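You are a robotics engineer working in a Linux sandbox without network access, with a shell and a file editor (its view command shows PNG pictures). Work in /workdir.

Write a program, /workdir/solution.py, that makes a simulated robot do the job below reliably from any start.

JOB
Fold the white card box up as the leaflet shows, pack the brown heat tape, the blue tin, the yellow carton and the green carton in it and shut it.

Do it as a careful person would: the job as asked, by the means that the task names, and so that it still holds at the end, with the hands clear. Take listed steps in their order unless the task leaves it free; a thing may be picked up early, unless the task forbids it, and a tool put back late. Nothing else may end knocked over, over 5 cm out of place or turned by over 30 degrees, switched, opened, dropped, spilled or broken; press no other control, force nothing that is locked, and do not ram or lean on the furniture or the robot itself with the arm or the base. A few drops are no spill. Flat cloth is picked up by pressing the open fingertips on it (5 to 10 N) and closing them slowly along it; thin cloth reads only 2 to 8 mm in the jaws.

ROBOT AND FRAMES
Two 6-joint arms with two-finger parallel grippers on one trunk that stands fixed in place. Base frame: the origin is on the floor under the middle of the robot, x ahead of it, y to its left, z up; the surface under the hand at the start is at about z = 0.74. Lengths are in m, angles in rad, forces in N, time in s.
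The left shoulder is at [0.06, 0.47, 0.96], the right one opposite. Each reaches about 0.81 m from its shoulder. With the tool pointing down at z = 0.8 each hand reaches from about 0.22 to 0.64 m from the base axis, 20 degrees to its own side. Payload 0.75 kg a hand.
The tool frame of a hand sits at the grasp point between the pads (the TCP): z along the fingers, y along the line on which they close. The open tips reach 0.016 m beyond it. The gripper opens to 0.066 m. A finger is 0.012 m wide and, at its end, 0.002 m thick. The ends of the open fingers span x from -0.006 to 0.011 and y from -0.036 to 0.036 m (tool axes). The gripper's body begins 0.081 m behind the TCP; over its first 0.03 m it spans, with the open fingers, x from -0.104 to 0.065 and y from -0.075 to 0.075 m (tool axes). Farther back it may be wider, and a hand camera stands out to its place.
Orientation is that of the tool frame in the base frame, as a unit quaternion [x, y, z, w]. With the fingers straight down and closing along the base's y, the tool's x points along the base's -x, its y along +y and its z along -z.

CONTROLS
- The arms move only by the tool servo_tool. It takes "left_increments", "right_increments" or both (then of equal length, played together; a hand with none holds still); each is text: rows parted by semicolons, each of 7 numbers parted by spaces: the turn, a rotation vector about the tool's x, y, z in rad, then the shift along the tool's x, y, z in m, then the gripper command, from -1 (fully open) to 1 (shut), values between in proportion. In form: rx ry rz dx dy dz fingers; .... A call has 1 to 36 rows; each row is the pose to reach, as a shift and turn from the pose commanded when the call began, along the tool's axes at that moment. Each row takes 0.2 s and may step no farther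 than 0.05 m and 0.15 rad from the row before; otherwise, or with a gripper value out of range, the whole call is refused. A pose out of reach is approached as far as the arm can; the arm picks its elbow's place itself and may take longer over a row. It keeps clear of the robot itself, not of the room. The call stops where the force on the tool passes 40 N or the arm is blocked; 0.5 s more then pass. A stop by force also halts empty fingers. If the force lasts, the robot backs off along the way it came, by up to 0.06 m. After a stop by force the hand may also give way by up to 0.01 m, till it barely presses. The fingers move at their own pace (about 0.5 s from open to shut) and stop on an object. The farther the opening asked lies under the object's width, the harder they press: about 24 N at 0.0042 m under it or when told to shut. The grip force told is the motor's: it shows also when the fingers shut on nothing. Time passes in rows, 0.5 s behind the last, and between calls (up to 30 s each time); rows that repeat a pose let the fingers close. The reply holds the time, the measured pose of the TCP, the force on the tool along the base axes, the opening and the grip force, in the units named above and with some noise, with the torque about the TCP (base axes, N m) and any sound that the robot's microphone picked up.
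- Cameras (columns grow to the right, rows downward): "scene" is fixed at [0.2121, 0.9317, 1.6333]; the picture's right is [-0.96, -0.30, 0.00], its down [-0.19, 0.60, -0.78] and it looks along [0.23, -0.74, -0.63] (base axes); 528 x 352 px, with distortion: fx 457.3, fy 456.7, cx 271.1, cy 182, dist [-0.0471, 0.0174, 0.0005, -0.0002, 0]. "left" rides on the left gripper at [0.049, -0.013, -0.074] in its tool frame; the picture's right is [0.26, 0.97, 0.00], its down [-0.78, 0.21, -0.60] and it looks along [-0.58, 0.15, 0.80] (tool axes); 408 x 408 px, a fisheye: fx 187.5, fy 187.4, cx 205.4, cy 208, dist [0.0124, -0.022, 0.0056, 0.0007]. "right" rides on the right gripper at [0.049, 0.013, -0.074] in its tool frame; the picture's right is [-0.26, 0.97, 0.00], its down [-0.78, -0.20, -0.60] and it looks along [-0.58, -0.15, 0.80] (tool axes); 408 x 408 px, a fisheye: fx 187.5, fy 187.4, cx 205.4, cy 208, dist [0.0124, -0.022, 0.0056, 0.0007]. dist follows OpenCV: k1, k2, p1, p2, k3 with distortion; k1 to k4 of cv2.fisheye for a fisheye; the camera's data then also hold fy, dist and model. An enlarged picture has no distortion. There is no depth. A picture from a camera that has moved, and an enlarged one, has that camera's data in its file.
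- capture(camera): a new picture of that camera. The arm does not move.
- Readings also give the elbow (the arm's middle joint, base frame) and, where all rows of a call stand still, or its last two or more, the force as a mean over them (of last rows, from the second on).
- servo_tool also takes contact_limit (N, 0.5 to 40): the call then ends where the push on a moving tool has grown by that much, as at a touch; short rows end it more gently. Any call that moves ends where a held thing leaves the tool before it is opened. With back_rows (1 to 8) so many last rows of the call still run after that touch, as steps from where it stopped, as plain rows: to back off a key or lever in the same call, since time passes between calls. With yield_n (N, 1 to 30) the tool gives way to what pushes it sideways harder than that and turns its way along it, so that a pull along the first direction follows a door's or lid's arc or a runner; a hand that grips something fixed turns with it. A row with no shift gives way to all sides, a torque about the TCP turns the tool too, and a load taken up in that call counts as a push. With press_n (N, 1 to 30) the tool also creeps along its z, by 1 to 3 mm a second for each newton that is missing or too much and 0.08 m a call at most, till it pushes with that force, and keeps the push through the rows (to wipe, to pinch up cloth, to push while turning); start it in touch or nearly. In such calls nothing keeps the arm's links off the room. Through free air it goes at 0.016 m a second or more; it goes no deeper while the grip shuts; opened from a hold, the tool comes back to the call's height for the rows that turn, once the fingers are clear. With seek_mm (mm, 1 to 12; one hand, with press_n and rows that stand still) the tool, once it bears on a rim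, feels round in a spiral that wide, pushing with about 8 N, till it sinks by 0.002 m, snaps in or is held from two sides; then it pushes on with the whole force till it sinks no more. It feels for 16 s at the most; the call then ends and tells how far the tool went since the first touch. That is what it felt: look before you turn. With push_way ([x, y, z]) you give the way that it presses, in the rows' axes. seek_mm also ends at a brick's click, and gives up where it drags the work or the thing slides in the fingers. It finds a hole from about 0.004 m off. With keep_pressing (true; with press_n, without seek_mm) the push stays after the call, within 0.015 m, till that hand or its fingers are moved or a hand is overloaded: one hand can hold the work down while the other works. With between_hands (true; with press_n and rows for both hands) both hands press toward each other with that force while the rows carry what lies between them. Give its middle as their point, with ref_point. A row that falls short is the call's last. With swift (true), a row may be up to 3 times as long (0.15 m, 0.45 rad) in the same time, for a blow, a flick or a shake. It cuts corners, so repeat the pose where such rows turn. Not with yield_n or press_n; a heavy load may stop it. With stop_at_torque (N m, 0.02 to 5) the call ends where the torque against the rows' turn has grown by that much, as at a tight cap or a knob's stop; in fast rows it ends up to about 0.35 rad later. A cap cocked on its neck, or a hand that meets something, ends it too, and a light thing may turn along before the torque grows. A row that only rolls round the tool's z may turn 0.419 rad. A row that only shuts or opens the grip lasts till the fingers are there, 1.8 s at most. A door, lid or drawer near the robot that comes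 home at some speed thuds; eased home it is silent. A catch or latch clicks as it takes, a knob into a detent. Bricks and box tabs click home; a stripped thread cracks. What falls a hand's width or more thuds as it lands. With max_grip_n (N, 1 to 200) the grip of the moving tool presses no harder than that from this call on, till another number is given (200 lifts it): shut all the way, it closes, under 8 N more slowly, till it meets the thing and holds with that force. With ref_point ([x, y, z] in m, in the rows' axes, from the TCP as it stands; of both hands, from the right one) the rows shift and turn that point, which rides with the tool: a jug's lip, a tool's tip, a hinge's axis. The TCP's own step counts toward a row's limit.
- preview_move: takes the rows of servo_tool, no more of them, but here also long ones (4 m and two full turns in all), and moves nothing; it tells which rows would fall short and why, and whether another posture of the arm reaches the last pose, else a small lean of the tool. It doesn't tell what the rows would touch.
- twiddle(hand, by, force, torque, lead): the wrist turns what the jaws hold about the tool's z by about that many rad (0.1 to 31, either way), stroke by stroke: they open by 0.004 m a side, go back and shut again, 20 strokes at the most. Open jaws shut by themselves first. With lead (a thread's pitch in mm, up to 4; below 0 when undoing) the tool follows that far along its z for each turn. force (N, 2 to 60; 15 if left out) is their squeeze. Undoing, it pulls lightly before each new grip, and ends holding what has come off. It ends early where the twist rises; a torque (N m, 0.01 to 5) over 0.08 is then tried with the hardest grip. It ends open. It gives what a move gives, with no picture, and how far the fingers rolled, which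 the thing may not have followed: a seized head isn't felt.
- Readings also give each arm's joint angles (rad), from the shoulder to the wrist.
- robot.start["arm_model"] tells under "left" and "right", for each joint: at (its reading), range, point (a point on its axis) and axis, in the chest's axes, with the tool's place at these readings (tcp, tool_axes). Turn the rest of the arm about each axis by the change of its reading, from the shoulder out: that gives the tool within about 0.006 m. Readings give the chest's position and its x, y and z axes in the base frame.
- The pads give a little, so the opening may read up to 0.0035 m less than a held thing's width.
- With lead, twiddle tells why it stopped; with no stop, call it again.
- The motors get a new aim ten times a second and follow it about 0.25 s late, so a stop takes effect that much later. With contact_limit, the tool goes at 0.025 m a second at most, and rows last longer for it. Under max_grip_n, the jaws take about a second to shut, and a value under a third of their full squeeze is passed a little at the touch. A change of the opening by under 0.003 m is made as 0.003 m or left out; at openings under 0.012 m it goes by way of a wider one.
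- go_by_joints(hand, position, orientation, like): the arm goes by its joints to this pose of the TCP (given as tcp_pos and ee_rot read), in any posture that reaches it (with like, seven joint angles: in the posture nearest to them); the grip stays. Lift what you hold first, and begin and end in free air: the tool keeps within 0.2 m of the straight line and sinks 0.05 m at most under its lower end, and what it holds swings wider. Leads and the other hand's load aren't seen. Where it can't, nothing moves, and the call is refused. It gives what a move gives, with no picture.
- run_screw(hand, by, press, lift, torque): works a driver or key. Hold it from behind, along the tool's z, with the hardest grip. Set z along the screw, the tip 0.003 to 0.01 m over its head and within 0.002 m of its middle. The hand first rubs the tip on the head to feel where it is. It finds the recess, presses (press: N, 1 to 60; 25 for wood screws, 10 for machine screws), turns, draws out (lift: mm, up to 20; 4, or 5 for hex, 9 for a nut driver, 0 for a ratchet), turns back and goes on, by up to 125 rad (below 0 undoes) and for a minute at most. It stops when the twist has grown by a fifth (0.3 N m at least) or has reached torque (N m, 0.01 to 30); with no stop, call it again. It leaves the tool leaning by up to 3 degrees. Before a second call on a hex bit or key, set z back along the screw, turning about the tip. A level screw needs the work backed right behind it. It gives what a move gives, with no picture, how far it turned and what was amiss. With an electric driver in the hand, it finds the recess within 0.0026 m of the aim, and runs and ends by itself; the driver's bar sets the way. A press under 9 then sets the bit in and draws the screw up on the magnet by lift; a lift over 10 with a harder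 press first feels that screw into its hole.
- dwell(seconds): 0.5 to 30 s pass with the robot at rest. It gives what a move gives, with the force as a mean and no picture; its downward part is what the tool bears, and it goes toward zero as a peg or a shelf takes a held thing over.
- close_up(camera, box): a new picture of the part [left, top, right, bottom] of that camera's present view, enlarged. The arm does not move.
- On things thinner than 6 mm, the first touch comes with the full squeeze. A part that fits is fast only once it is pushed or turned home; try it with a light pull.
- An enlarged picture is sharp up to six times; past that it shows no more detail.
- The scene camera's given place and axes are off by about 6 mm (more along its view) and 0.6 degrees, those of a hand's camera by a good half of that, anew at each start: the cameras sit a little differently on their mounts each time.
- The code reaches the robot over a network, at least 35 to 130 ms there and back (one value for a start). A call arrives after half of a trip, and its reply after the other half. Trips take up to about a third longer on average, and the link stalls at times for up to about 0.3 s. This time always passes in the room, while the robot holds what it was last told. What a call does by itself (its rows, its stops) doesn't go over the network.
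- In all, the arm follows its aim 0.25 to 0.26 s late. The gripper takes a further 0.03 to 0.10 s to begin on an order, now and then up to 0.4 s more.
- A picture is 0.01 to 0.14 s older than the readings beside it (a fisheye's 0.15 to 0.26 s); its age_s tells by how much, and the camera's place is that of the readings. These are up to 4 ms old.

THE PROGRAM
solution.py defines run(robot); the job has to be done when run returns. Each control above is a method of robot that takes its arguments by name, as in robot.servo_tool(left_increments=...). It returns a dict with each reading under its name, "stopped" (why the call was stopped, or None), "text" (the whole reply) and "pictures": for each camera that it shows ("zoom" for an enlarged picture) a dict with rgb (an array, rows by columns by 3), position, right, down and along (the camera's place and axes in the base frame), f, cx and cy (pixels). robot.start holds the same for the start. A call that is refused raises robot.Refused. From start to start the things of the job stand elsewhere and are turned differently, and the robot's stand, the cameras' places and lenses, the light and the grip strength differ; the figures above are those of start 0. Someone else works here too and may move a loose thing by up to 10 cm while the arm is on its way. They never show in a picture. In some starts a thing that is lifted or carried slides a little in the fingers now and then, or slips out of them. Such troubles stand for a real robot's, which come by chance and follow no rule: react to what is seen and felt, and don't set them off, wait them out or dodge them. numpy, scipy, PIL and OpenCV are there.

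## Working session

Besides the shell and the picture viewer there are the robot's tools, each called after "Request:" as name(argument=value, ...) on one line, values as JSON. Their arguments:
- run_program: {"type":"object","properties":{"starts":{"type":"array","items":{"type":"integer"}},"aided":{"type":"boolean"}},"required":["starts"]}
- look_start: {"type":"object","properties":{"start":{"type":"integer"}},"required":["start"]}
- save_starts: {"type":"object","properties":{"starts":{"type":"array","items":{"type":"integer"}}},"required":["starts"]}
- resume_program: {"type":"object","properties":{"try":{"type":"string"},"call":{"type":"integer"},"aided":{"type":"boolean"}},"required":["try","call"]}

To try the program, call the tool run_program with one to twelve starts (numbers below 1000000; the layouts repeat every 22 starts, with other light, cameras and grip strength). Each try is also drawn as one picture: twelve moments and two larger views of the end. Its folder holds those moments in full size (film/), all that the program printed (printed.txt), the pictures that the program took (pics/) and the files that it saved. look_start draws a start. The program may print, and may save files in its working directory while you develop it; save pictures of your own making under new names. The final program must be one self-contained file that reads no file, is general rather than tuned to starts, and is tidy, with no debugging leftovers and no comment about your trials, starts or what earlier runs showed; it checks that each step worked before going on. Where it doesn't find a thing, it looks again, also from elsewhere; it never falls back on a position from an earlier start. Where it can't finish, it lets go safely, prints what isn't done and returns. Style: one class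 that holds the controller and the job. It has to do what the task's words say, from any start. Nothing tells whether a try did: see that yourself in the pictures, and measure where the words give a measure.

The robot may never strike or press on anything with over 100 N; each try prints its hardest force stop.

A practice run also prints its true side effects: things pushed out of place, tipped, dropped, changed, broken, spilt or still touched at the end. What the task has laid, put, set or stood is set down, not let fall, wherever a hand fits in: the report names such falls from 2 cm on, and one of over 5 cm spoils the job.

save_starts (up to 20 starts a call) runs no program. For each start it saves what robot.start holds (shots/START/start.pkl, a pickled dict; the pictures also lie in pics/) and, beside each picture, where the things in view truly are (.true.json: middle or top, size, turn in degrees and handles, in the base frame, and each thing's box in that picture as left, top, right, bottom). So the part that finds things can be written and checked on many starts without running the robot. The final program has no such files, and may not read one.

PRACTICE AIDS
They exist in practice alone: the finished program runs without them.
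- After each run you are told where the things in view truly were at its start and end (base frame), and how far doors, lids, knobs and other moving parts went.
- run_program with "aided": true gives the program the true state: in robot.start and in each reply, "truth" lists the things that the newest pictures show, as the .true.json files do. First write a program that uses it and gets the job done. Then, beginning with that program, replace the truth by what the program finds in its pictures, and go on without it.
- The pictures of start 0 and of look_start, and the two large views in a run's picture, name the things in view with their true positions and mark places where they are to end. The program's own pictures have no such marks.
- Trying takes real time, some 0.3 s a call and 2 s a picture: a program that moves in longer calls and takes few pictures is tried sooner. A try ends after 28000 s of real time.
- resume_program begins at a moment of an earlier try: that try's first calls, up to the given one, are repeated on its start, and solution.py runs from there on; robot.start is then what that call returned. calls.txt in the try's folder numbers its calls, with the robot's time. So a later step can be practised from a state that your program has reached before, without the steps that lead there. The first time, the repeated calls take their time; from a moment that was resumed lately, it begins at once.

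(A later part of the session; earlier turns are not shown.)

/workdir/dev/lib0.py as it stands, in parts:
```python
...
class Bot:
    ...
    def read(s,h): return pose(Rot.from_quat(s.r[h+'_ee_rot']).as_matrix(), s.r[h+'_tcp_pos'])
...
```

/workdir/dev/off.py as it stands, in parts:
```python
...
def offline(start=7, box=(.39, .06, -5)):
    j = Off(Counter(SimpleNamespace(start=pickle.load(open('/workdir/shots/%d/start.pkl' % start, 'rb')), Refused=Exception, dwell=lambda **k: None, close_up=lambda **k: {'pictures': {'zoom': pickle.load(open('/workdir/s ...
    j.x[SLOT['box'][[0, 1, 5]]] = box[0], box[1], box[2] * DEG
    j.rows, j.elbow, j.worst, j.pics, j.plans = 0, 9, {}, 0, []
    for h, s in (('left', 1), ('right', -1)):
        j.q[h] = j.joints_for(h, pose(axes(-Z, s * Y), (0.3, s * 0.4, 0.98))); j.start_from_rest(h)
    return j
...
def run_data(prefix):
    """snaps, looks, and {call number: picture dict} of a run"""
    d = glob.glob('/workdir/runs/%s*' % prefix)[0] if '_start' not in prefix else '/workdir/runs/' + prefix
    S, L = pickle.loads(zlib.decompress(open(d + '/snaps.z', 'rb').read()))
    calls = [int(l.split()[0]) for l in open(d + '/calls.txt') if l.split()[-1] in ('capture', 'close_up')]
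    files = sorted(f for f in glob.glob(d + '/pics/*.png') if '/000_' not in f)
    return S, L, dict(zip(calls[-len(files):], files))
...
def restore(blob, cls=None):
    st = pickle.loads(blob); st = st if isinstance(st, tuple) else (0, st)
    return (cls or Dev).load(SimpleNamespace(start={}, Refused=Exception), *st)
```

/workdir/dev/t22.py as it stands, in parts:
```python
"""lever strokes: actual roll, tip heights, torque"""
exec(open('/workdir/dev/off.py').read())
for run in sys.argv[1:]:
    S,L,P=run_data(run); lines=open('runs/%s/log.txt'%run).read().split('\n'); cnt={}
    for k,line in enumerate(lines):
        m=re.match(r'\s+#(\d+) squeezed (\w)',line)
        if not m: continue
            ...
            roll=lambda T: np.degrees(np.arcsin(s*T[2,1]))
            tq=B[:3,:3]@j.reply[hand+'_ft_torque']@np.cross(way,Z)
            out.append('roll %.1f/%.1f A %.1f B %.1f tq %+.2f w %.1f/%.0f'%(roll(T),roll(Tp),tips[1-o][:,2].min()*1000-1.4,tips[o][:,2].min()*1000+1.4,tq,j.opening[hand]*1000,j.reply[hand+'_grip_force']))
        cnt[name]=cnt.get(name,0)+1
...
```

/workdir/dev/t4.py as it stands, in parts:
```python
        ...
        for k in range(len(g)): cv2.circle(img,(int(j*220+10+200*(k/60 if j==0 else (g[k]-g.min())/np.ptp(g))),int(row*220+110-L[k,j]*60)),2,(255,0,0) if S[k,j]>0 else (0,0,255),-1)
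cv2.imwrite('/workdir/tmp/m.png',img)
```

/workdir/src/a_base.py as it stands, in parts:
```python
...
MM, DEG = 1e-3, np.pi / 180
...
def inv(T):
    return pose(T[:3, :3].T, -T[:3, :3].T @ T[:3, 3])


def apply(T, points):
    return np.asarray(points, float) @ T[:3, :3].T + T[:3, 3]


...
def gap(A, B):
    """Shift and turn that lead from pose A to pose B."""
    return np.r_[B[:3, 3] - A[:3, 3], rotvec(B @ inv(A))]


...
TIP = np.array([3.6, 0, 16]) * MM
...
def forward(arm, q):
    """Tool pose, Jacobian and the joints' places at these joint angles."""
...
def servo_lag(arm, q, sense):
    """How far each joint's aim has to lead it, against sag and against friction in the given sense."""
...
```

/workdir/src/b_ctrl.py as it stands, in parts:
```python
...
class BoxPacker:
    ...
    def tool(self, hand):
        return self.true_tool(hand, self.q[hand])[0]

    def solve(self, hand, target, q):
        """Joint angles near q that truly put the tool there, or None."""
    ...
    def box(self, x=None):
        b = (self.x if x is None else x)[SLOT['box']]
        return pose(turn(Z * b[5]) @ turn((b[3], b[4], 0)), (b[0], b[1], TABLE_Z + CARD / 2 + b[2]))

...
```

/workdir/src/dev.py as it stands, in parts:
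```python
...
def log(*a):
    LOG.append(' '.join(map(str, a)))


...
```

```bash
cd /workdir && grep -n "" runs/067_start2/log.txt | sed -n 1,200p | cut -c1-200 | grep -A60 "making room" | head -80
```

```text
22:CHECKPOINT making room call 43 t 83.7
23:#45 lever_up l 372 67 -5.0 fit 0.97/242 (T+7 +1 +1)
24:   #48 squeezed l w 44.5(46.1)/16N miss [ 0.3  2.6 -1.2] F [-5  3 21]
25:   #49 top l w 37.8(43.2)/8N miss [-2.7  2.3 -3.3] F [-12   7  25]
26:#52 stroke l 377 66 -5.6 fit 0.97/218 (T+7 +0 +1) | side- 13
27:#55 hold_down r 376 64 -5.4 fit 0.92/164 (T+8 +2 +0)
28:   #62 swung l w 49.0/0N miss [ 0.2  0.5 -1.3] F [ 0  0 12]
29:  #63 over | side- 144 | front ear- -22 | back ear- -22 (T+10 +5)
30:#65 step l 380 68 -5.9 fit 0.93/222 (T+6 +1 +1) | side- 84 | front ear- -9 | back ear- -9
31:   #71 swung l w 48.7/0N miss [ 4.1  2.5 -1.3] F [-3  6 10]
32:  #72 over | side- 155 | front ear- -62 | back ear- -62 (T+6 +1)
33:#74 step l 380 67 -5.6 fit 0.89/238 (T+6 +2 +1) | side- 92 | front ear- -33 | back ear- -33
34:#78 lever_up l 382 69 -5.9 fit 0.96/158 (T+5 +0 +1)
35:   #81 squeezed l w 40.0(46.1)/6N miss [ 0.7  3.1 -1.0] F [ 7 -5 11]
36:   #82 top l w 35.8(43.2)/0N miss [-2.9  5.3 -3.3] F [ 5 -4 10]
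37:#85 stroke l 376 70 -4.7 fit 0.96/151 (T+6 +0 +1)
38:   #88 squeezed l w 40.3(46.1)/6N miss [-0.1  4.1 -1.0] F [ 2 -1 11]
39:   #89 top l w 35.8(43.4)/0N miss [-3.0  5.4 -3.3] F [ 3 -3 11]
40:#92 stroke l 370 71 -4.1 fit 0.95/152 (T+6 +0 +0)
41:   #95 squeezed l w 39.5(46.1)/6N miss [ 0.3  3.3 -1.0] F [ 6 -4 12]
42:   #96 top l w 36.7(43.4)/0N miss [-2.5  5.0 -3.0] F [ 4 -3 11]
43:#99 stroke l 364 72 -3.0 fit 0.96/151 (T+5 +0 +1)
44:   #102 squeezed l w 39.8(46.1)/6N miss [ 1.0  3.1 -0.9] F [ 5 -3 12]
45:   #103 top l w 35.3(43.4)/0N miss [-2.1  4.7 -3.4] F [ 2 -3 10]
46:#106 stroke l 359 72 -1.8 fit 0.96/151 (T+6 +0 +1)
47:   #109 squeezed l w 39.8(46.1)/6N miss [ 0.2  3.5 -1.1] F [ 4 -3 11]
48:   #110 top l w 35.3(43.2)/0N miss [-2.3  4.7 -3.3] F [ 4 -4  9]
49:#113 stroke l 354 72 -0.9 fit 0.96/151 (T+5 +0 +1)
50:   #116 squeezed l w 40.3(46.1)/6N miss [ 0.2  3.8 -1.0] F [ 5 -3 11]
51:   #117 top l w 35.6(43.2)/0N miss [-2.2  4.7 -3.3] F [ 1 -1 11]
52:#120 stroke l 348 72 0.5 fit 0.97/151 (T+6 +0 +1)
53:   #123 squeezed l w 39.8(46.1)/6N miss [ 0.1  3.7 -0.8] F [ 8 -5 10]
54:   #124 top l w 35.0(43.4)/0N miss [-2.2  4.7 -3.2] F [ 4 -2  8]
55:#127 stroke l 343 72 1.7 fit 0.96/151 (T+6 +0 +0)
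56:   #130 squeezed l w 40.3(46.1)/6N miss [-0.2  4.3 -1.0] F [ 2 -1 11]
57:   #131 top l w 35.0(43.4)/0N miss [-2.3  5.4 -3.5] F [ 3 -2 11]
58:#134 stroke l 338 71 3.1 fit 0.96/152 (T+6 +0 +1)
59:   #137 squeezed l w 39.5(46.1)/5N miss [ 0.8  3.8 -0.9] F [ 7 -6 10]
60:   #138 top l w 35.3(43.4)/0N miss [-1.3  5.0 -3.4] F [ 3 -2 10]
61:#141 stroke l 334 71 4.9 fit 0.96/152 (T+5 +0 +1)
62:   #144 squeezed l w 39.5(46.1)/5N miss [-0.2  3.1 -1.0] F [ 6 -5 10]
63:   #145 top l w 35.3(43.2)/0N miss [-1.7  4.4 -3.1] F [ 3 -3  9]
64:#148 stroke l 328 70 6.2 fit 0.96/152 (T+6 -0 +1)
65:             ^^^^^^^^^^^^^^^^^^^^^^^^^^^^^^^^^^^^^^^^^^^^^^^^^^^^^^^^^^^
66:  File "solution.py", line 1179, in fold_over
67:    self.until(f'folding the {name} panel', lambda: self.fold(name) > least, step, [name])
68:    ~~~~~~~~~~^^^^^^^^^^^^^^^^^^^^^^^^^^^^^^^^^^^^^^^^^^^^^^^^^^^^^^^^^^^^^^^^^^^^^^^^^^^^
69:  File "solution.py", line 967, in until
70:    step(attempt)
71:    ~~~~^^^^^^^^^
72:  File "solution.py", line 1170, in step
73:    self.lift_rim(hand, [name], width, **lever)
74:    ~~~~~~~~~~~~~^^^^^^^^^^^^^^^^^^^^^^^^^^^^^^
75:  File "solution.py", line 1134, in lift_rim
76:    self.until(f'lifting the {names[-1]} panel', lambda: slope() > 8, stroke, names[-1:], tries=10)
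77:    ~~~~~~~~~~^^^^^^^^^^^^^^^^^^^^^^^^^^^^^^^^^^^^^^^^^^^^^^^^^^^^^^^^^^^^^^^^^^^^^^^^^^^^^^^^^^^^^
78:  File "solution.py", line 972, in until
79:    raise Trouble(f'{what} did not work')
80:<run_path>.Trouble: lifting the side+ panel did not work
81:
82:CHECKPOINT end call 148 t 274.4
```

```bash
cd /workdir && cat > dev/t23.py <<'EOF'
"""lever strokes: aim vs actual joint angles, force reading"""
exec(open('/workdir/dev/off.py').read())
np.set_printoptions(precision=2, suppress=True, linewidth=220, floatmode='fixed')
def ik(arm,T,q):
    for _ in range(20):
        A,J,_=forward(arm,q); q=q+np.linalg.solve(J,gap(A,T))
    return q
for run in sys.argv[1:]:
    S,L,P=run_data(run); lines=open('runs/%s/log.txt'%run).read().split('\n'); cnt={}
    for k,line in enumerate(lines):
        m=re.match(r'\s+#(\d+) squeezed (\w)',line)
        if not m: continue
        n=int(m[1]); hand='left' if m[2]=='l' else 'right'
        res=next((l for l in L if l['n']>n),None)
        j=restore(S[n]); B=inv(j.box()); T=B@j.tool(hand)
        mid=apply(T,TIP); name=('inner' if mid[1]>.1 else 'side'+'-+'[int(mid[0]>0)]) if hand=='left' else ('flap' if mid[1]<-.24 else 'wing'+'-+'[int(mid[0]>0)])
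        cnt[name]=cnt.get(name,0)+1
        if cnt[name]>1: continue
        arm=j.arm[hand]; q=j.q[hand]; qa=ik(arm,j.aim[hand],q)
        T,J,pts=forward(arm,q); wrist=np.linalg.norm(apply(j.aim[hand],-.2*Z)-arm.point[1])
        print(run[4:].replace('start','s'),n,name,'q',q/DEG,'d',(qa-q)/DEG,'lag',servo_lag(arm,q,j.sense[hand])/DEG,'F',np.array(j.reply[hand+'_force']),'tq',np.array(j.reply[hand+'_ft_torque']),'depth %.0f wr %.3f'%((T[2,3]-j.aim[hand][2,3])*1000,wrist),'g',j.reply[hand+'_grip_force'])
EOF
python3 dev/t23.py 067_start1 067_start2 067_start4 067_start8 067_start18
```

```text
s1 69 side- q [ 58.80  31.89 107.15  -2.93  35.81 -37.61] d [-0.38  2.10  0.85  1.17 -0.23 -0.81] lag [-0.26  0.33 -0.30  0.12  0.12 -0.25] F [-4.60  5.20 24.90] tq [ 0.10 -0.39  0.05] depth 18 wr 0.402 g 13.0
s1 93 side+ q [ 37.59  56.28  58.13  11.40  62.03 -65.99] d [ 0.23  1.22  1.55 -0.43  0.12 -0.17] lag [ 0.26 -1.50  0.46 -0.12 -0.12 -0.25] F [ 7.60 -6.50 11.60] tq [0.07 0.35 0.06] depth 20 wr 0.553 g 9.6
s1 177 inner q [ 40.86  34.07 102.62   0.58  41.71  35.12] d [ 0.33  2.16  0.77  0.48 -0.08 -0.26] lag [ 0.26  0.31 -0.30 -0.12  0.12  0.25] F [ 1.00  2.40 22.90] tq [-0.44  0.35 -0.19] depth 19 wr 0.420 g 12.2
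s1 240 wing- q [ 58.48  32.71 105.48   1.36  31.91 -33.53] d [-0.49  2.17  1.28  0.41  0.01 -0.15] lag [-0.26  0.32 -0.30  0.12  0.12 -0.25] F [-3.50 -2.50 22.10] tq [-0.09 -0.28  0.00] depth 21 wr 0.407 g 14.6
s1 264 wing+ q [ 39.87  55.49  59.08   8.11  61.59 -54.61] d [ 0.21  1.11  1.61 -0.98  0.16  0.31] lag [ 0.26 -1.49  0.46 -0.12 -0.12  0.25] F [ 9.80  7.50 10.30] tq [-0.04  0.37 -0.04] depth 19 wr 0.550 g 6.9
s1 309 flap q [44.61 36.03 98.52  2.71 41.92 44.19] d [ 0.30  1.90  1.38 -0.48 -0.52  0.30] lag [ 0.26  0.28 -0.30 -0.12  0.12  0.25] F [ 0.20 -2.00 21.40] tq [0.13 0.22 0.17] depth 20 wr 0.433 g 13.7
s2 48 side- q [ 58.10  31.77 107.57  -1.88  35.91 -37.95] d [-0.23  2.02  0.91  0.92 -0.15 -0.67] lag [-0.26  0.33 -0.30  0.12  0.12 -0.25] F [-4.60  3.20 20.60] tq [-0.03 -0.52  0.00] depth 18 wr 0.400 g 15.5
s2 81 side+ q [ 36.76  54.66  61.47  12.71  61.01 -67.28] d [ 0.16  0.93  2.05 -0.53 -0.37 -0.17] lag [ 0.26 -1.47  0.46 -0.12 -0.12 -0.25] F [ 6.90 -5.50 10.60] tq [0.01 0.28 0.01] depth 19 wr 0.544 g 6.2
s4 65 side- q [ 58.81  31.50 108.58  -2.97  36.36 -38.78] d [-0.12  2.04  0.88  0.39 -0.15  0.14] lag [-0.26  0.34 -0.30  0.12  0.12 -0.25] F [-6.10  6.00 23.80] tq [-0.01 -0.68  0.05] depth 17 wr 0.396 g 16.6
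s4 89 side+ q [ 37.93  53.71  63.66  11.40  60.72 -66.54] d [ 0.13  0.98  1.94 -0.48 -0.32 -0.35] lag [ 0.26 -1.45  0.46 -0.12 -0.12 -0.25] F [-0.70  0.00 11.60] tq [-0.16  0.07  0.25] depth 19 wr 0.539 g 8.9
s4 222 inner q [ 41.50  33.65 103.92   0.80  42.81  34.59] d [ 0.45  2.10  0.69 -0.40 -0.35  0.58] lag [ 0.26  0.32 -0.30 -0.12  0.12  0.25] F [-4.50  6.10 23.20] tq [-0.43 -0.11  0.10] depth 17 wr 0.415 g 15.1
s4 280 wing- q [ 58.65  32.02 106.78   2.58  32.93 -29.91] d [-0.35  2.36  0.52  0.80  0.27 -0.62] lag [-0.26  0.33 -0.30  0.12  0.12 -0.25] F [-2.60 -2.70 19.00] tq [-0.02 -0.35  0.07] depth 20 wr 0.405 g 15.0
s8 48 side- q [ 56.20  34.08 102.79  -2.09  38.26 -44.37] d [-0.45  2.22  0.93  0.20 -0.07 -0.35] lag [-0.26  0.30 -0.30  0.12  0.12 -0.25] F [-2.50  0.80 19.70] tq [ 0.04 -0.44 -0.01] depth 20 wr 0.419 g 15.3
s8 72 side+ q [ 36.86  60.09  50.50  11.05  66.32 -69.09] d [ 0.23  1.47  1.15 -0.98  0.46  0.04] lag [ 0.26 -1.55  0.46 -0.12 -0.12 -0.25] F [ 3.10 -2.90 12.40] tq [-0.09  0.03  0.10] depth 21 wr 0.569 g 5.6
s8 156 inner q [ 40.94  34.69 101.52   0.72  42.99  33.97] d [ 0.33  2.20  0.76 -0.27 -0.46  0.20] lag [ 0.26  0.30 -0.30 -0.12  0.12  0.25] F [-1.50  4.30 21.60] tq [-0.52  0.12 -0.14] depth 19 wr 0.424 g 15.2
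s8 206 wing- q [ 54.97  33.04 104.65   3.21  34.40 -37.40] d [-0.44  2.03  1.29  0.16 -0.15 -0.12] lag [-0.26  0.31 -0.30  0.12  0.12 -0.25] F [-3.90 -2.50 21.00] tq [-0.05 -0.43  0.03] depth 20 wr 0.410 g 15.2
s8 230 wing+ q [ 37.79  56.81  56.20   8.81  64.58 -56.78] d [ 0.10  0.94  2.04 -0.76  0.14  0.11] lag [ 0.26 -1.51  0.46 -0.12 -0.12  0.25] F [11.80  8.60 11.10] tq [-0.17  0.34 -0.04] depth 19 wr 0.556 g 8.9
s18 66 side- q [ 58.90  31.62 107.42   0.41  37.21 -36.78] d [-0.45  1.92  0.74 -0.01 -0.01 -0.14] lag [-0.26  0.34 -0.30  0.12  0.12 -0.25] F [-0.60  0.00 18.90] tq [ 0.18 -0.17 -0.04] depth 16 wr 0.402 g 15.1
s18 97 side+ q [ 37.06  54.23  62.06  15.53  61.44 -67.60] d [ 0.06  1.16  1.54 -1.17  0.24 -0.01] lag [ 0.26 -1.47  0.46 -0.12 -0.12 -0.25] F [12.70 -8.80 10.30] tq [0.00 0.30 0.02] depth 19 wr 0.544 g 5.6
```

```bash
cd /workdir && cut -c1-190 runs/067_start4/log.txt | sed -n '/making room/,$p' | head -150
```

```text
CHECKPOINT making room call 60 t 133.6
#62 lever_up l 369 68 -5.5 fit 0.96/238 (T+1 +1 +0)
   #65 squeezed l w 44.5(46.1)/17N miss [ 0.3  1.7 -0.7] F [-7  5 24]
   #66 top l w 37.8(43.2)/8N miss [-2.7  0.8 -2.9] F [-12   9  27]
#69 stroke l 373 66 -5.3 fit 0.96/219 (T+1 +1 +0) | side- 13
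#72 hold_down r 373 65 -5.2 fit 0.96/164 (T+1 +2 +0)
   #79 swung l w 49.9/0N miss [2.2 1.1 0.2] F [-5  3 13]
  #80 over | side- 147 | front ear- -29 | back ear- -29 (T+1 +1)
#82 step l 373 66 -5.5 fit 0.95/218 (T+1 +0 +0) | side- 86 | front ear- -13 | back ear- -14
#86 lever_up l 375 66 -5.5 fit 0.97/163 (T+0 +1 +1) | side- ~88
   #89 squeezed l w 41.0(46.1)/9N miss [ 0.7  2.3 -0.6] F [-1  0 12]
   #90 top l w 35.2(43.2)/0N miss [-1.3  4.7 -2.5] F [ 4 -3 12]
#93 stroke l 368 66 -4.3 fit 0.96/152 (T-0 +1 +0) | side+ 4
   #96 squeezed l w 39.4(45.8)/5N miss [ 1.6  1.9 -0.5] F [ 8 -6 11]
   #97 top l w 33.9(42.7)/0N miss [-1.0  5.1 -2.9] F [ 3 -2 12]
#100 stroke l 362 67 -2.8 fit 0.97/154 (T+0 +0 +1)
   #103 squeezed l w 39.7(45.8)/6N miss [ 2.1  2.3 -0.5] F [ 8 -6 10]
   #104 top l w 34.6(42.7)/0N miss [-0.6  5.1 -2.6] F [ 2 -2 12]
#107 stroke l 356 67 -1.7 fit 0.97/153 (T+0 +0 +1) | side+ 5
   #110 squeezed l w 39.4(45.7)/5N miss [ 2.0  2.7 -0.4] F [10 -7 11]
   #111 top l w 33.3(42.5)/0N miss [ 0.4  7.3 -3.7] F [ 3 -1 13]
#114 stroke l 349 66 1.0 fit 0.96/154 (T+0 +0 +0)
   #117 squeezed l w 39.0(45.5)/6N miss [ 2.1  3.2 -0.4] F [ 9 -7 10]
   #118 top l w 33.6(42.3)/0N miss [ 0.1  5.8 -3.4] F [ 1  1 13]
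#121 stroke l 338 70 -0.9 fit 0.97/146 (T+1 +0 +1) | side+ 12
#124 hold_down r 336 68 -0.6 fit 0.84/164 (T+3 +2 +1) | side- 86
   #131 swung l w 49.3/1N miss [-0.7  1.1 -3.4] F [ 2  6 10]
  #132 over | side+ 156 | front ear+ -62 | back ear+ -62 (T+2 +2)
#134 step l 337 69 -0.6 fit 0.87/169 (T+1 +1 +1) | side+ 90 | front ear+ -29 | back ear+ -29
CHECKPOINT folding the sides call 136 t 273.1
#139 hold_down l 337 70 -0.5 fit 0.87/232 (T+1 +0 +0)
#143 fold_ear r 338 69 -0.5 fit 0.71/156 (T+0 +1 +0)
  #145 over | side+ 83 | back ear+ 164 (T+0 +1)
#147 fold_ear r 338 69 -0.5 fit 0.70/140 (T+0 +1 +1) | side+ 82 | back ear+ 90
#149 fold_ear r 337 69 -0.5 fit 0.88/170 (T+1 +1 +1)
  #150 right hand out of reach, approached as far as the arm can: row 4 (row 4: the arm would meet the robot's body; short by 0.007 m and 0.0 rad)
#156 find_box l 335 72 -0.1 fit 0.95/299 (T+0 +2 +0)
#160 drag l 335 73 -0.2 fit 0.84/152 (T+0 +1 +0)
  #161 STOP ['until', 'drag', 'move'] stopped in row 4 (left hand): the force on the tool passed its limit at 40 N (the readings are from 
#167 find_box l 336 71 -0.0 fit 0.95/294 (T+1 +1 +0)
#171 drag l 336 72 -0.1 fit 0.91/159 (T+1 +0 +0)
   #174 dragged l w 3.2/0N miss [-2.3 -0.7 -0.2] F [-10   5  13]
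   #174 dragged r w 2.9/0N miss [-0.2 -4.6 -1.1] F [-9 -2  9]
#176 drag l 365 60 -3.6 fit 0.91/238 (T+1 +1 +1)
#180 hold_down l 365 60 -3.5 fit 0.84/231 (T+1 +1 +0)
#184 fold_ear r 365 60 -3.6 fit 0.88/171 (T+1 +1 +1)
  #186 over | side- 78 | back ear- 166 (T+1 +1)
#188 fold_ear r 366 60 -3.6 fit 0.86/126 (T+0 +1 +1) | side- 83/T78 | back ear- 96/T91
#193 hold_down r 366 59 -3.7 fit 0.78/165 (T+0 +2 +1)
#197 fold_ear l 365 61 -3.7 fit 0.82/126 (T+1 +0 +1)
  #199 over | side+ 80 | front ear+ 161 (T+1 +0)
#201 fold_ear l 365 60 -3.6 fit 0.77/190 (T+1 +1 +1) | front ear+ 88
#203 fold_ear l 365 60 -3.4 fit 0.89/209 (T+1 +1 +0)
  #205 over | front ear- 168 (T+1 +1)
#207 fold_ear l 365 60 -3.5 fit 0.92/168 (T+1 +1 +0) | side- 76 | front ear- 92
#211 square_side l 365 60 -3.5 fit 0.83/179 (T+1 +1 +0) | side- 87
#215 square_side l 363 60 -2.7 fit 0.74/77 (T-0 +2 +1) | side+ 90 | front ear- ~94
CHECKPOINT folding the ears call 217 t 446.4
#219 lever_up l 363 61 -2.5 fit 0.84/106 (T+0 +1 +0) | front ear- 92
   #222 squeezed l w 49.3(50.8)/15N miss [-0.9  1.6 -0.7] F [-5  6 23]
   #223 top l w 42.6(47.6)/6N miss [ 0.2  4.3 -3.3] F [-9 16 27]
#226 stroke l 363 55 -2.9 fit 0.88/96 (T+1 +2 +1) | top 2 | inner 9
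#229 hold_down r 363 56 -3.0 fit 0.77/166 (T+1 +1 +1)
   #233 swung l w 40.0/1N miss [-1.0  0.9  0.0] F [-6 10  4]
  #234 over | front 91 | top 14 | inner 24 | front ear+ 90 (T+0 +0)
#236 raise_front l 362 55 -2.9 fit 0.83/183 (T+1 +1 +1) | front 46 | top 1/T4 | inner 12 | front ear+ 88
  #241 down | front 88 | top 92 | inner 26 | side- 89 | front ear- 90 (T+1 +1)
   #242 low l w 19.8/9N miss [0.8 2.3 1.8] F [-8 11  5]
  #243 low | top 98 | inner 58 | side- 90 (T+2 +1)
   #244 pried l w 8.6/24N miss [ 1.0 -1.4  2.6] F [ 8 -8 -3]
  #245 pried | front 90 | top 70 | inner 110 | side- 88 (T+2 +1)
  #246 heard: click, click
   #246 back l w 9.0/26N miss [ 1.0 -1.0  2.7] F [-7  8  5]
  #247 back | top 79 | inner 101 | front ear+ 90 (T+2 +0)
#250 roll_front l 364 53 -3.2 fit 0.86/111 (T+0 +2 +0)
   #254 seat l w 65.9/0N miss [-0.2  0.2 -1.8] F [-2  3 24]
  #255 seat | top 90 | inner 89 (T+0 +2)
CHECKPOINT folding the front wall call 257 t 527.7
#260 drag l 364 54 -3.0 fit 0.76/96 (T+0 +1 +0)
   #263 dragged l w 3.8/0N miss [-0.5  3.1  0.0] F [ 4 -8  1]
   #263 dragged r w 3.8/0N miss [-1.4 -2.4 -0.8] F [ -8 -10   8]
#265 drag l 372 96 -0.6 fit 0.77/173 (T-0 +1 +1)
#268 drag l 372 95 -0.4 fit 0.75/96 (T-0 +2 +0)
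   #271 dragged l w 4.5/0N miss [-1.2  2.5 -0.2] F [ 5 -8  3]
   #271 dragged r w 3.8/0N miss [-0.8 -3.2 -0.8] F [ -7 -11   9]
#273 drag l 372 104 -0.3 fit 0.79/176 (T-0 +2 +0)
#277 lever_up r 372 104 -0.3 fit 0.82/192 (T-0 +2 +0) | front ~88 | front ear- ~88
   #280 squeezed r w 36.2(38.4)/15N miss [-1.1 -3.9 -1.0] F [-3 -3 19]
   #281 top r w 25.6(35.2)/0N miss [ 1.8 -4.2 -4.7] F [-8 -5 22]
#284 stroke r 372 105 0.0 fit 0.81/201 (T+0 +1 +1) | wing- -3/T0
   #287 squeezed r w 36.8(38.4)/16N miss [-0.6 -4.0 -1.1] F [-3 -4 21]
   #288 top r w 26.2(35.2)/0N miss [ 2.1 -4.3 -4.3] F [-8 -6 23]
#291 stroke r 372 106 0.2 fit 0.82/200 (T-0 +1 +1)
   #294 squeezed r w 36.5(38.4)/16N miss [-0.9 -3.6 -0.9] F [-3 -3 22]
   #295 top r w 26.2(35.2)/0N miss [ 1.6 -4.4 -4.7] F [-6 -4 22]
#298 stroke r 371 106 0.1 fit 0.84/202 (T-0 +1 +1) | wing- -3/T0
   #301 squeezed r w 35.5(38.4)/16N miss [-1.5 -3.4 -1.0] F [-3 -4 21]
   #302 top r w 28.5(35.2)/0N miss [ 0.1 -4.1 -3.9] F [-10  -6  23]
#305 stroke r 372 108 0.4 fit 0.87/189 (T+0 +1 +1)
   #308 squeezed r w 37.1(38.4)/15N miss [-0.6 -4.3 -1.1] F [-4 -5 22]
   #309 top r w 26.6(35.2)/0N miss [ 2.3 -4.8 -4.3] F [-9 -6 24]
#312 stroke r 372 109 0.5 fit 0.88/189 (T+0 +1 +1)
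   #315 squeezed r w 35.8(38.4)/15N miss [-1.0 -4.7 -0.8] F [-2 -4 20]
   #316 top r w 25.0(35.2)/0N miss [ 1.7 -4.9 -4.8] F [-9 -6 23]
#319 stroke r 372 110 0.6 fit 0.88/190 (T+0 +1 +0) | inner ~87 | wing- -2/T0
   #322 squeezed r w 36.2(38.4)/15N miss [-1.0 -3.2 -0.9] F [-2 -3 20]
   #323 top r w 25.6(35.2)/0N miss [ 1.9 -3.7 -4.6] F [-8 -6 23]
#326 stroke r 372 110 0.6 fit 0.89/191 (T-1 +1 +0)
   #329 squeezed r w 36.2(38.4)/15N miss [-1.4 -3.7 -1.0] F [-3 -2 22]
   #330 top r w 25.6(35.2)/0N miss [ 1.3 -4.2 -4.6] F [-8 -5 22]
#333 stroke r 371 110 0.7 fit 0.88/190 (T-0 +2 +0)
   #336 squeezed r w 35.8(38.4)/14N miss [-1.4 -3.2 -1.0] F [-2 -2 19]
   #337 top r w 28.2(35.2)/0N miss [ 0.2 -3.7 -3.8] F [-9 -8 24]
#340 stroke r 371 111 0.7 fit 0.89/190 (T+0 +1 +0)
   #343 squeezed r w 35.8(38.4)/15N miss [-1.4 -3.7 -1.1] F [-2  0 21]
   #344 top r w 25.9(35.2)/0N miss [ 1.3 -4.1 -4.5] F [-9 -7 22]
#347 stroke r 370 111 0.7 fit 0.88/190 (T-0 +2 +0)
^^^^^^^^^^^^^^^^^^^^^^^^^^^^^^^^^^^^^^^^^^^^^^^^^^^^^^^^^^^^^^^^^^^^^^^^
  File "solution.py", line 1179, in fold_over
    self.until(f'folding the {name} panel', lambda: self.fold(name) > least, step, [name])
    ~~~~~~~~~~^^^^^^^^^^^^^^^^^^^^^^^^^^^^^^^^^^^^^^^^^^^^^^^^^^^^^^^^^^^^^^^^^^^^^^^^^^^^
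  File "solution.py", line 967, in until
    step(attempt)
    ~~~~^^^^^^^^^
  File "solution.py", line 1170, in step
    self.lift_rim(hand, [name], width, **lever)
    ~~~~~~~~~~~~~^^^^^^^^^^^^^^^^^^^^^^^^^^^^^^
  File "solution.py", line 1134, in lift_rim
    self.until(f'lifting the {names[-1]} panel', lambda: slope() > 8, stroke, names[-1:], tries=10)
    ~~~~~~~~~~^^^^^^^^^^^^^^^^^^^^^^^^^^^^^^^^^^^^^^^^^^^^^^^^^^^^^^^^^^^^^^^^^^^^^^^^^^^^^^^^^^^^^
  File "solution.py", line 972, in until
    raise Trouble(f'{what} did not work')
<run_path>.Trouble: lifting the wing- panel did not work

CHECKPOINT end call 347 t 737.3
```

```bash
cd /workdir && for s in 3 8; do echo "== $s"; cut -c1-190 runs/067_start$s/log.txt | sed -n '/folding the front wall/,$p' | grep -v "^  File\|^    [a-z~^]" | head -90; done
```

```text
== 3
CHECKPOINT folding the front wall call 228 t 460.9
#231 drag l 371 58 -1.1 fit 0.70/95 (T-0 -1 +0) | side- 89
   #234 dragged l w 3.4/0N miss [ 0.4  3.9 -0.4] F [ 4 -7  3]
   #234 dragged r w 3.1/0N miss [ 1.5 -3.0 -1.3] F [ -6 -11  11]
#236 drag l 375 98 0.0 fit 0.73/169 (T-1 -1 -0) | back ear- ~92
#240 lever_up r 376 98 0.1 fit 0.80/192 (T-2 -1 -0) | front ~88 | back ear- 90
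   #243 squeezed r w 34.2(38.4)/12N miss [-2.6 -0.4 -1.0] F [-2 -2 24]
   #244 top r w 31.6(35.2)/10N miss [-2.6 -0.7 -2.9] F [-12  -9  28]
#247 stroke r 378 99 0.9 fit 0.81/197 (T-2 -1 +0) | wing- 17
#250 hold_down l 377 99 0.8 fit 0.79/132 (T-1 -1 +0)
   #257 swung r w 35.0/0N miss [-1.0 -3.1 -0.5] F [-3 -3  2]
  #258 over | wing- 163 (T-1 -1)
#260 step r 378 99 1.0 fit 0.86/183 (T-2 -1 +0) | wing- 94
#264 lever_up r 378 99 1.0 fit 0.79/132 (T-2 -1 -0)
   #267 squeezed r w 33.0(38.4)/8N miss [-1.2  0.4 -1.3] F [11  7  9]
   #268 top r w 28.3(35.2)/0N miss [-3.7 -1.4 -3.4] F [ 4  3 11]
#271 stroke r 376 98 -0.2 fit 0.74/132 (T-1 -0 +0) | wing+ 2
   #274 squeezed r w 33.6(38.4)/8N miss [-0.1  0.4 -1.2] F [ 1  1 10]
   #275 top r w 28.0(35.1)/0N miss [-3.5 -2.8 -3.5] F [ 2  3 12]
#278 stroke r 374 97 -1.5 fit 0.73/123 (T-1 -1 +0) | wing+ 9
   #281 squeezed r w 31.9(37.8)/8N miss [ 0.8  0.6 -1.0] F [ 8  6 11]
   #282 top r w 27.4(33.8)/4N miss [-0.1 -2.7 -3.0] F [6 5 9]
#285 stroke r 372 95 -3.1 fit 0.73/130 (T-1 -0 +0) | front ear+ ~90 | wing+ 21
#288 hold_down l 371 96 -3.1 fit 0.85/122 (T+0 -1 +0)
   #295 swung r w 34.7/0N miss [ 4.7 -3.9 -2.1] F [ 0  0 -5]
  #296 over | wing+ 72 (T+0 -1)
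#298 step r 373 96 -3.3 fit 0.86/126 (T-2 -1 +0) | wing+ 65
   #304 swung r w 34.7/1N miss [-1.8 -1.5 -3.8] F [ 7  5 -3]
  #305 over | wing+ 75 (T-2 -1)
#307 step r 372 96 -3.3 fit 0.79/129 (T-1 -1 +0) | wing+ 65
   #313 swung r w 34.7/0N miss [ 0.2 -1.0 -1.6] F [-1 -2 -2]
  #314 over | wing+ 74 (T-1 -1)
#316 step r 373 96 -3.3 fit 0.77/136 (T-2 -1 +0) | wing+ 64
   #322 swung r w 35.0/0N miss [ 0.7 -1.8 -2.0] F [5 3 0]
  #323 over | wing+ 70 (T-2 -1)
#325 step r 373 97 -3.4 fit 0.76/136 (T-2 -2 +0) | wing+ 64
over('right', name, 29.3 * MM, 168, 86, dict(high=36, towards=-Y, along=0.025, lean=8),
                   hold=dict(u=u, v=-0.12, lean=30, opening=0.06, force=20),
                   ^^^^^^^^^^^^^^^^^^^^^^^^^^^^^^^^^^^^^^^^^^^^^^^^^^^^^^^^^
                   torque=0.19, opening=0.035, dwell=0.5, towards=-Y, along=0.025, lean=lean)
                   ^^^^^^^^^^^^^^^^^^^^^^^^^^^^^^^^^^^^^^^^^^^^^^^^^^^^^^^^^^^^^^^^^^^^^^^^^^
<run_path>.Trouble: folding the wing+ panel did not work

CHECKPOINT end call 325 t 620.2
== 8
CHECKPOINT folding the front wall call 191 t 378.2
#194 drag l 382 55 -0.1 fit 0.73/93 (T+2 -2 +0)
   #197 dragged l w 3.0/0N miss [-0.8  2.8  0.1] F [ 5 -8  1]
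   #197 dragged r w 5.0/0N miss [ 0.3 -0.9 -1.0] F [ -7 -10   7]
#199 drag l 396 98 0.2 fit 0.76/176 (T+2 -2 -0)
#203 lever_up r 397 99 0.1 fit 0.85/191 (T+1 -3 -0) | front ~87
   #206 squeezed r w 36.5(38.4)/15N miss [-1.3 -0.1 -0.7] F [-4 -2 21]
   #207 top r w 30.7(35.2)/8N miss [-3.3 -0.3 -3.1] F [-12  -7  26]
#210 stroke r 400 100 1.4 fit 0.83/202 (T+1 -2 -0) | wing- 17
#213 hold_down l 400 100 1.6 fit 0.89/134 (T+1 -2 -1)
   #220 swung r w 34.6/0N miss [-0.1 -3.7 -0.9] F [6 3 0]
  #221 over | wing- 167 (T-0 -1)
#223 step r 399 101 1.8 fit 0.79/186 (T+1 -2 +0) | wing- 96
#227 lever_up r 395 99 1.8 fit 0.55/138 (T+5 +0 +0)
   #230 squeezed r w 33.4(38.4)/9N miss [ 1.4  0.4 -0.2] F [12  8 11]
   #231 top r w 27.7(35.1)/0N miss [-2.6 -2.4 -3.2] F [ 6  5 11]
#234 stroke r 394 100 0.5 fit 0.76/124 (T+2 -1 -1)
   #237 squeezed r w 33.0(38.4)/9N miss [ 0.2 -0.8 -0.6] F [ 0  0 12]
   #238 top r w 28.2(35.2)/0N miss [-2.3 -2.6 -3.0] F [ 5  4 10]
#241 stroke r 393 100 -0.7 fit 0.75/118 (T+1 -2 -0)
   #244 squeezed r w 33.1(38.4)/10N miss [ 0.1 -0.9 -0.5] F [ 7  5 13]
   #245 top r w 28.5(35.1)/0N miss [-2.2 -2.9 -3.1] F [ 3  2 12]
#248 stroke r 391 98 -2.0 fit 0.74/116 (T+2 -1 +0) | wing+ 3
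   #251 squeezed r w 32.6(38.3)/7N miss [ 1.0 -0.8 -0.3] F [ 5  5 10]
   #252 top r w 25.6(34.8)/0N miss [-0.5 -3.9 -3.6] F [7 7 8]
#255 stroke r 388 96 -3.3 fit 0.76/116 (T+3 -1 +0) | wing+ 12
#258 hold_down l 389 96 -3.1 fit 0.92/126 (T+2 -1 +0)
   #265 swung r w 33.4/0N miss [-9.7  5.8 -2.9] F [-5  1  0]
  #266 over | wing+ 168 (T+2 +1)
#268 step r 388 99 -2.5 fit 0.82/139 (T+3 -2 -1) | wing+ 77
   #274 swung r w 34.7/0N miss [ 1.0 -4.2 -3.0] F [-4 -1 -3]
  #275 over | wing+ 84 (T+3 -2)
#277 step r 388 98 -2.5 fit 0.81/135 (T+3 -1 -1) | wing+ 77
   #283 swung r w 34.7/0N miss [ 10.9 -10.3  -1.3] F [-8 -5  1]
  #284 over | wing+ 72 (T+3 -1)
#286 step r 388 99 -2.4 fit 0.80/135 (T+3 -2 -1) | wing+ 77
   #292 swung r w 34.7/0N miss [ 11.8 -10.7  -1.1] F [-8 -5  2]
  #293 over | wing+ 71 (T+3 -2)
#295 step r 388 99 -2.4 fit 0.81/135 (T+3 -2 -1) | wing+ 77
over('right', name, 29.3 * MM, 168, 86, dict(high=36, towards=-Y, along=0.025, lean=8),
                   hold=dict(u=u, v=-0.12, lean=30, opening=0.06, force=20),
                   ^^^^^^^^^^^^^^^^^^^^^^^^^^^^^^^^^^^^^^^^^^^^^^^^^^^^^^^^^
                   torque=0.19, opening=0.035, dwell=0.5, towards=-Y, along=0.025, lean=lean)
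                   ^^^^^^^^^^^^^^^^^^^^^^^^^^^^^^^^^^^^^^^^^^^^^^^^^^^^^^^^^^^^^^^^^^^^^^^^^^
<run_path>.Trouble: folding the wing+ panel did not work

CHECKPOINT end call 295 t 560.8
```

```bash
cd /workdir && cat > dev/pic.py <<'EOF'
"""pic.py run call... -> tmp/m.png montage of the pictures of these calls"""
import sys,glob,cv2,numpy as np
run=sys.argv[1]; d='/workdir/runs/'+run if '_start' in run else glob.glob('/workdir/runs/%s*'%run)[0]
calls=[int(l.split()[0]) for l in open(d+'/calls.txt') if l.split()[-1] in('capture','close_up')]
files=sorted(f for f in glob.glob(d+'/pics/*.png') if '/000_' not in f); P=dict(zip(calls[-len(files):],files))
ims=[]
for c in map(int,sys.argv[2:]):
    c=min(P,key=lambda k:abs(k-c)); im=cv2.imread(P[c]); s=560/im.shape[1]; im=cv2.resize(im,None,fx=s,fy=s,interpolation=cv2.INTER_CUBIC)
    im=cv2.copyMakeBorder(im,0,560-im.shape[0],0,0,0); cv2.putText(im,str(c),(5,22),0,.8,(0,255,255),2); ims.append(im)
n=min(3,len(ims)) if len(ims)!=4 else 2
while len(ims)%n: ims.append(0*ims[0])
cv2.imwrite('/workdir/tmp/m.png',np.vstack([np.hstack(ims[i:i+n]) for i in range(0,len(ims),n)]))
EOF
python3 dev/pic.py 067_start8 258 266 268 275 284 286; ls runs/067_start8 | head -30
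```

```text
calls.txt
film
film.png
log.txt
pics
printed.txt
snaps.z
solution.py
```

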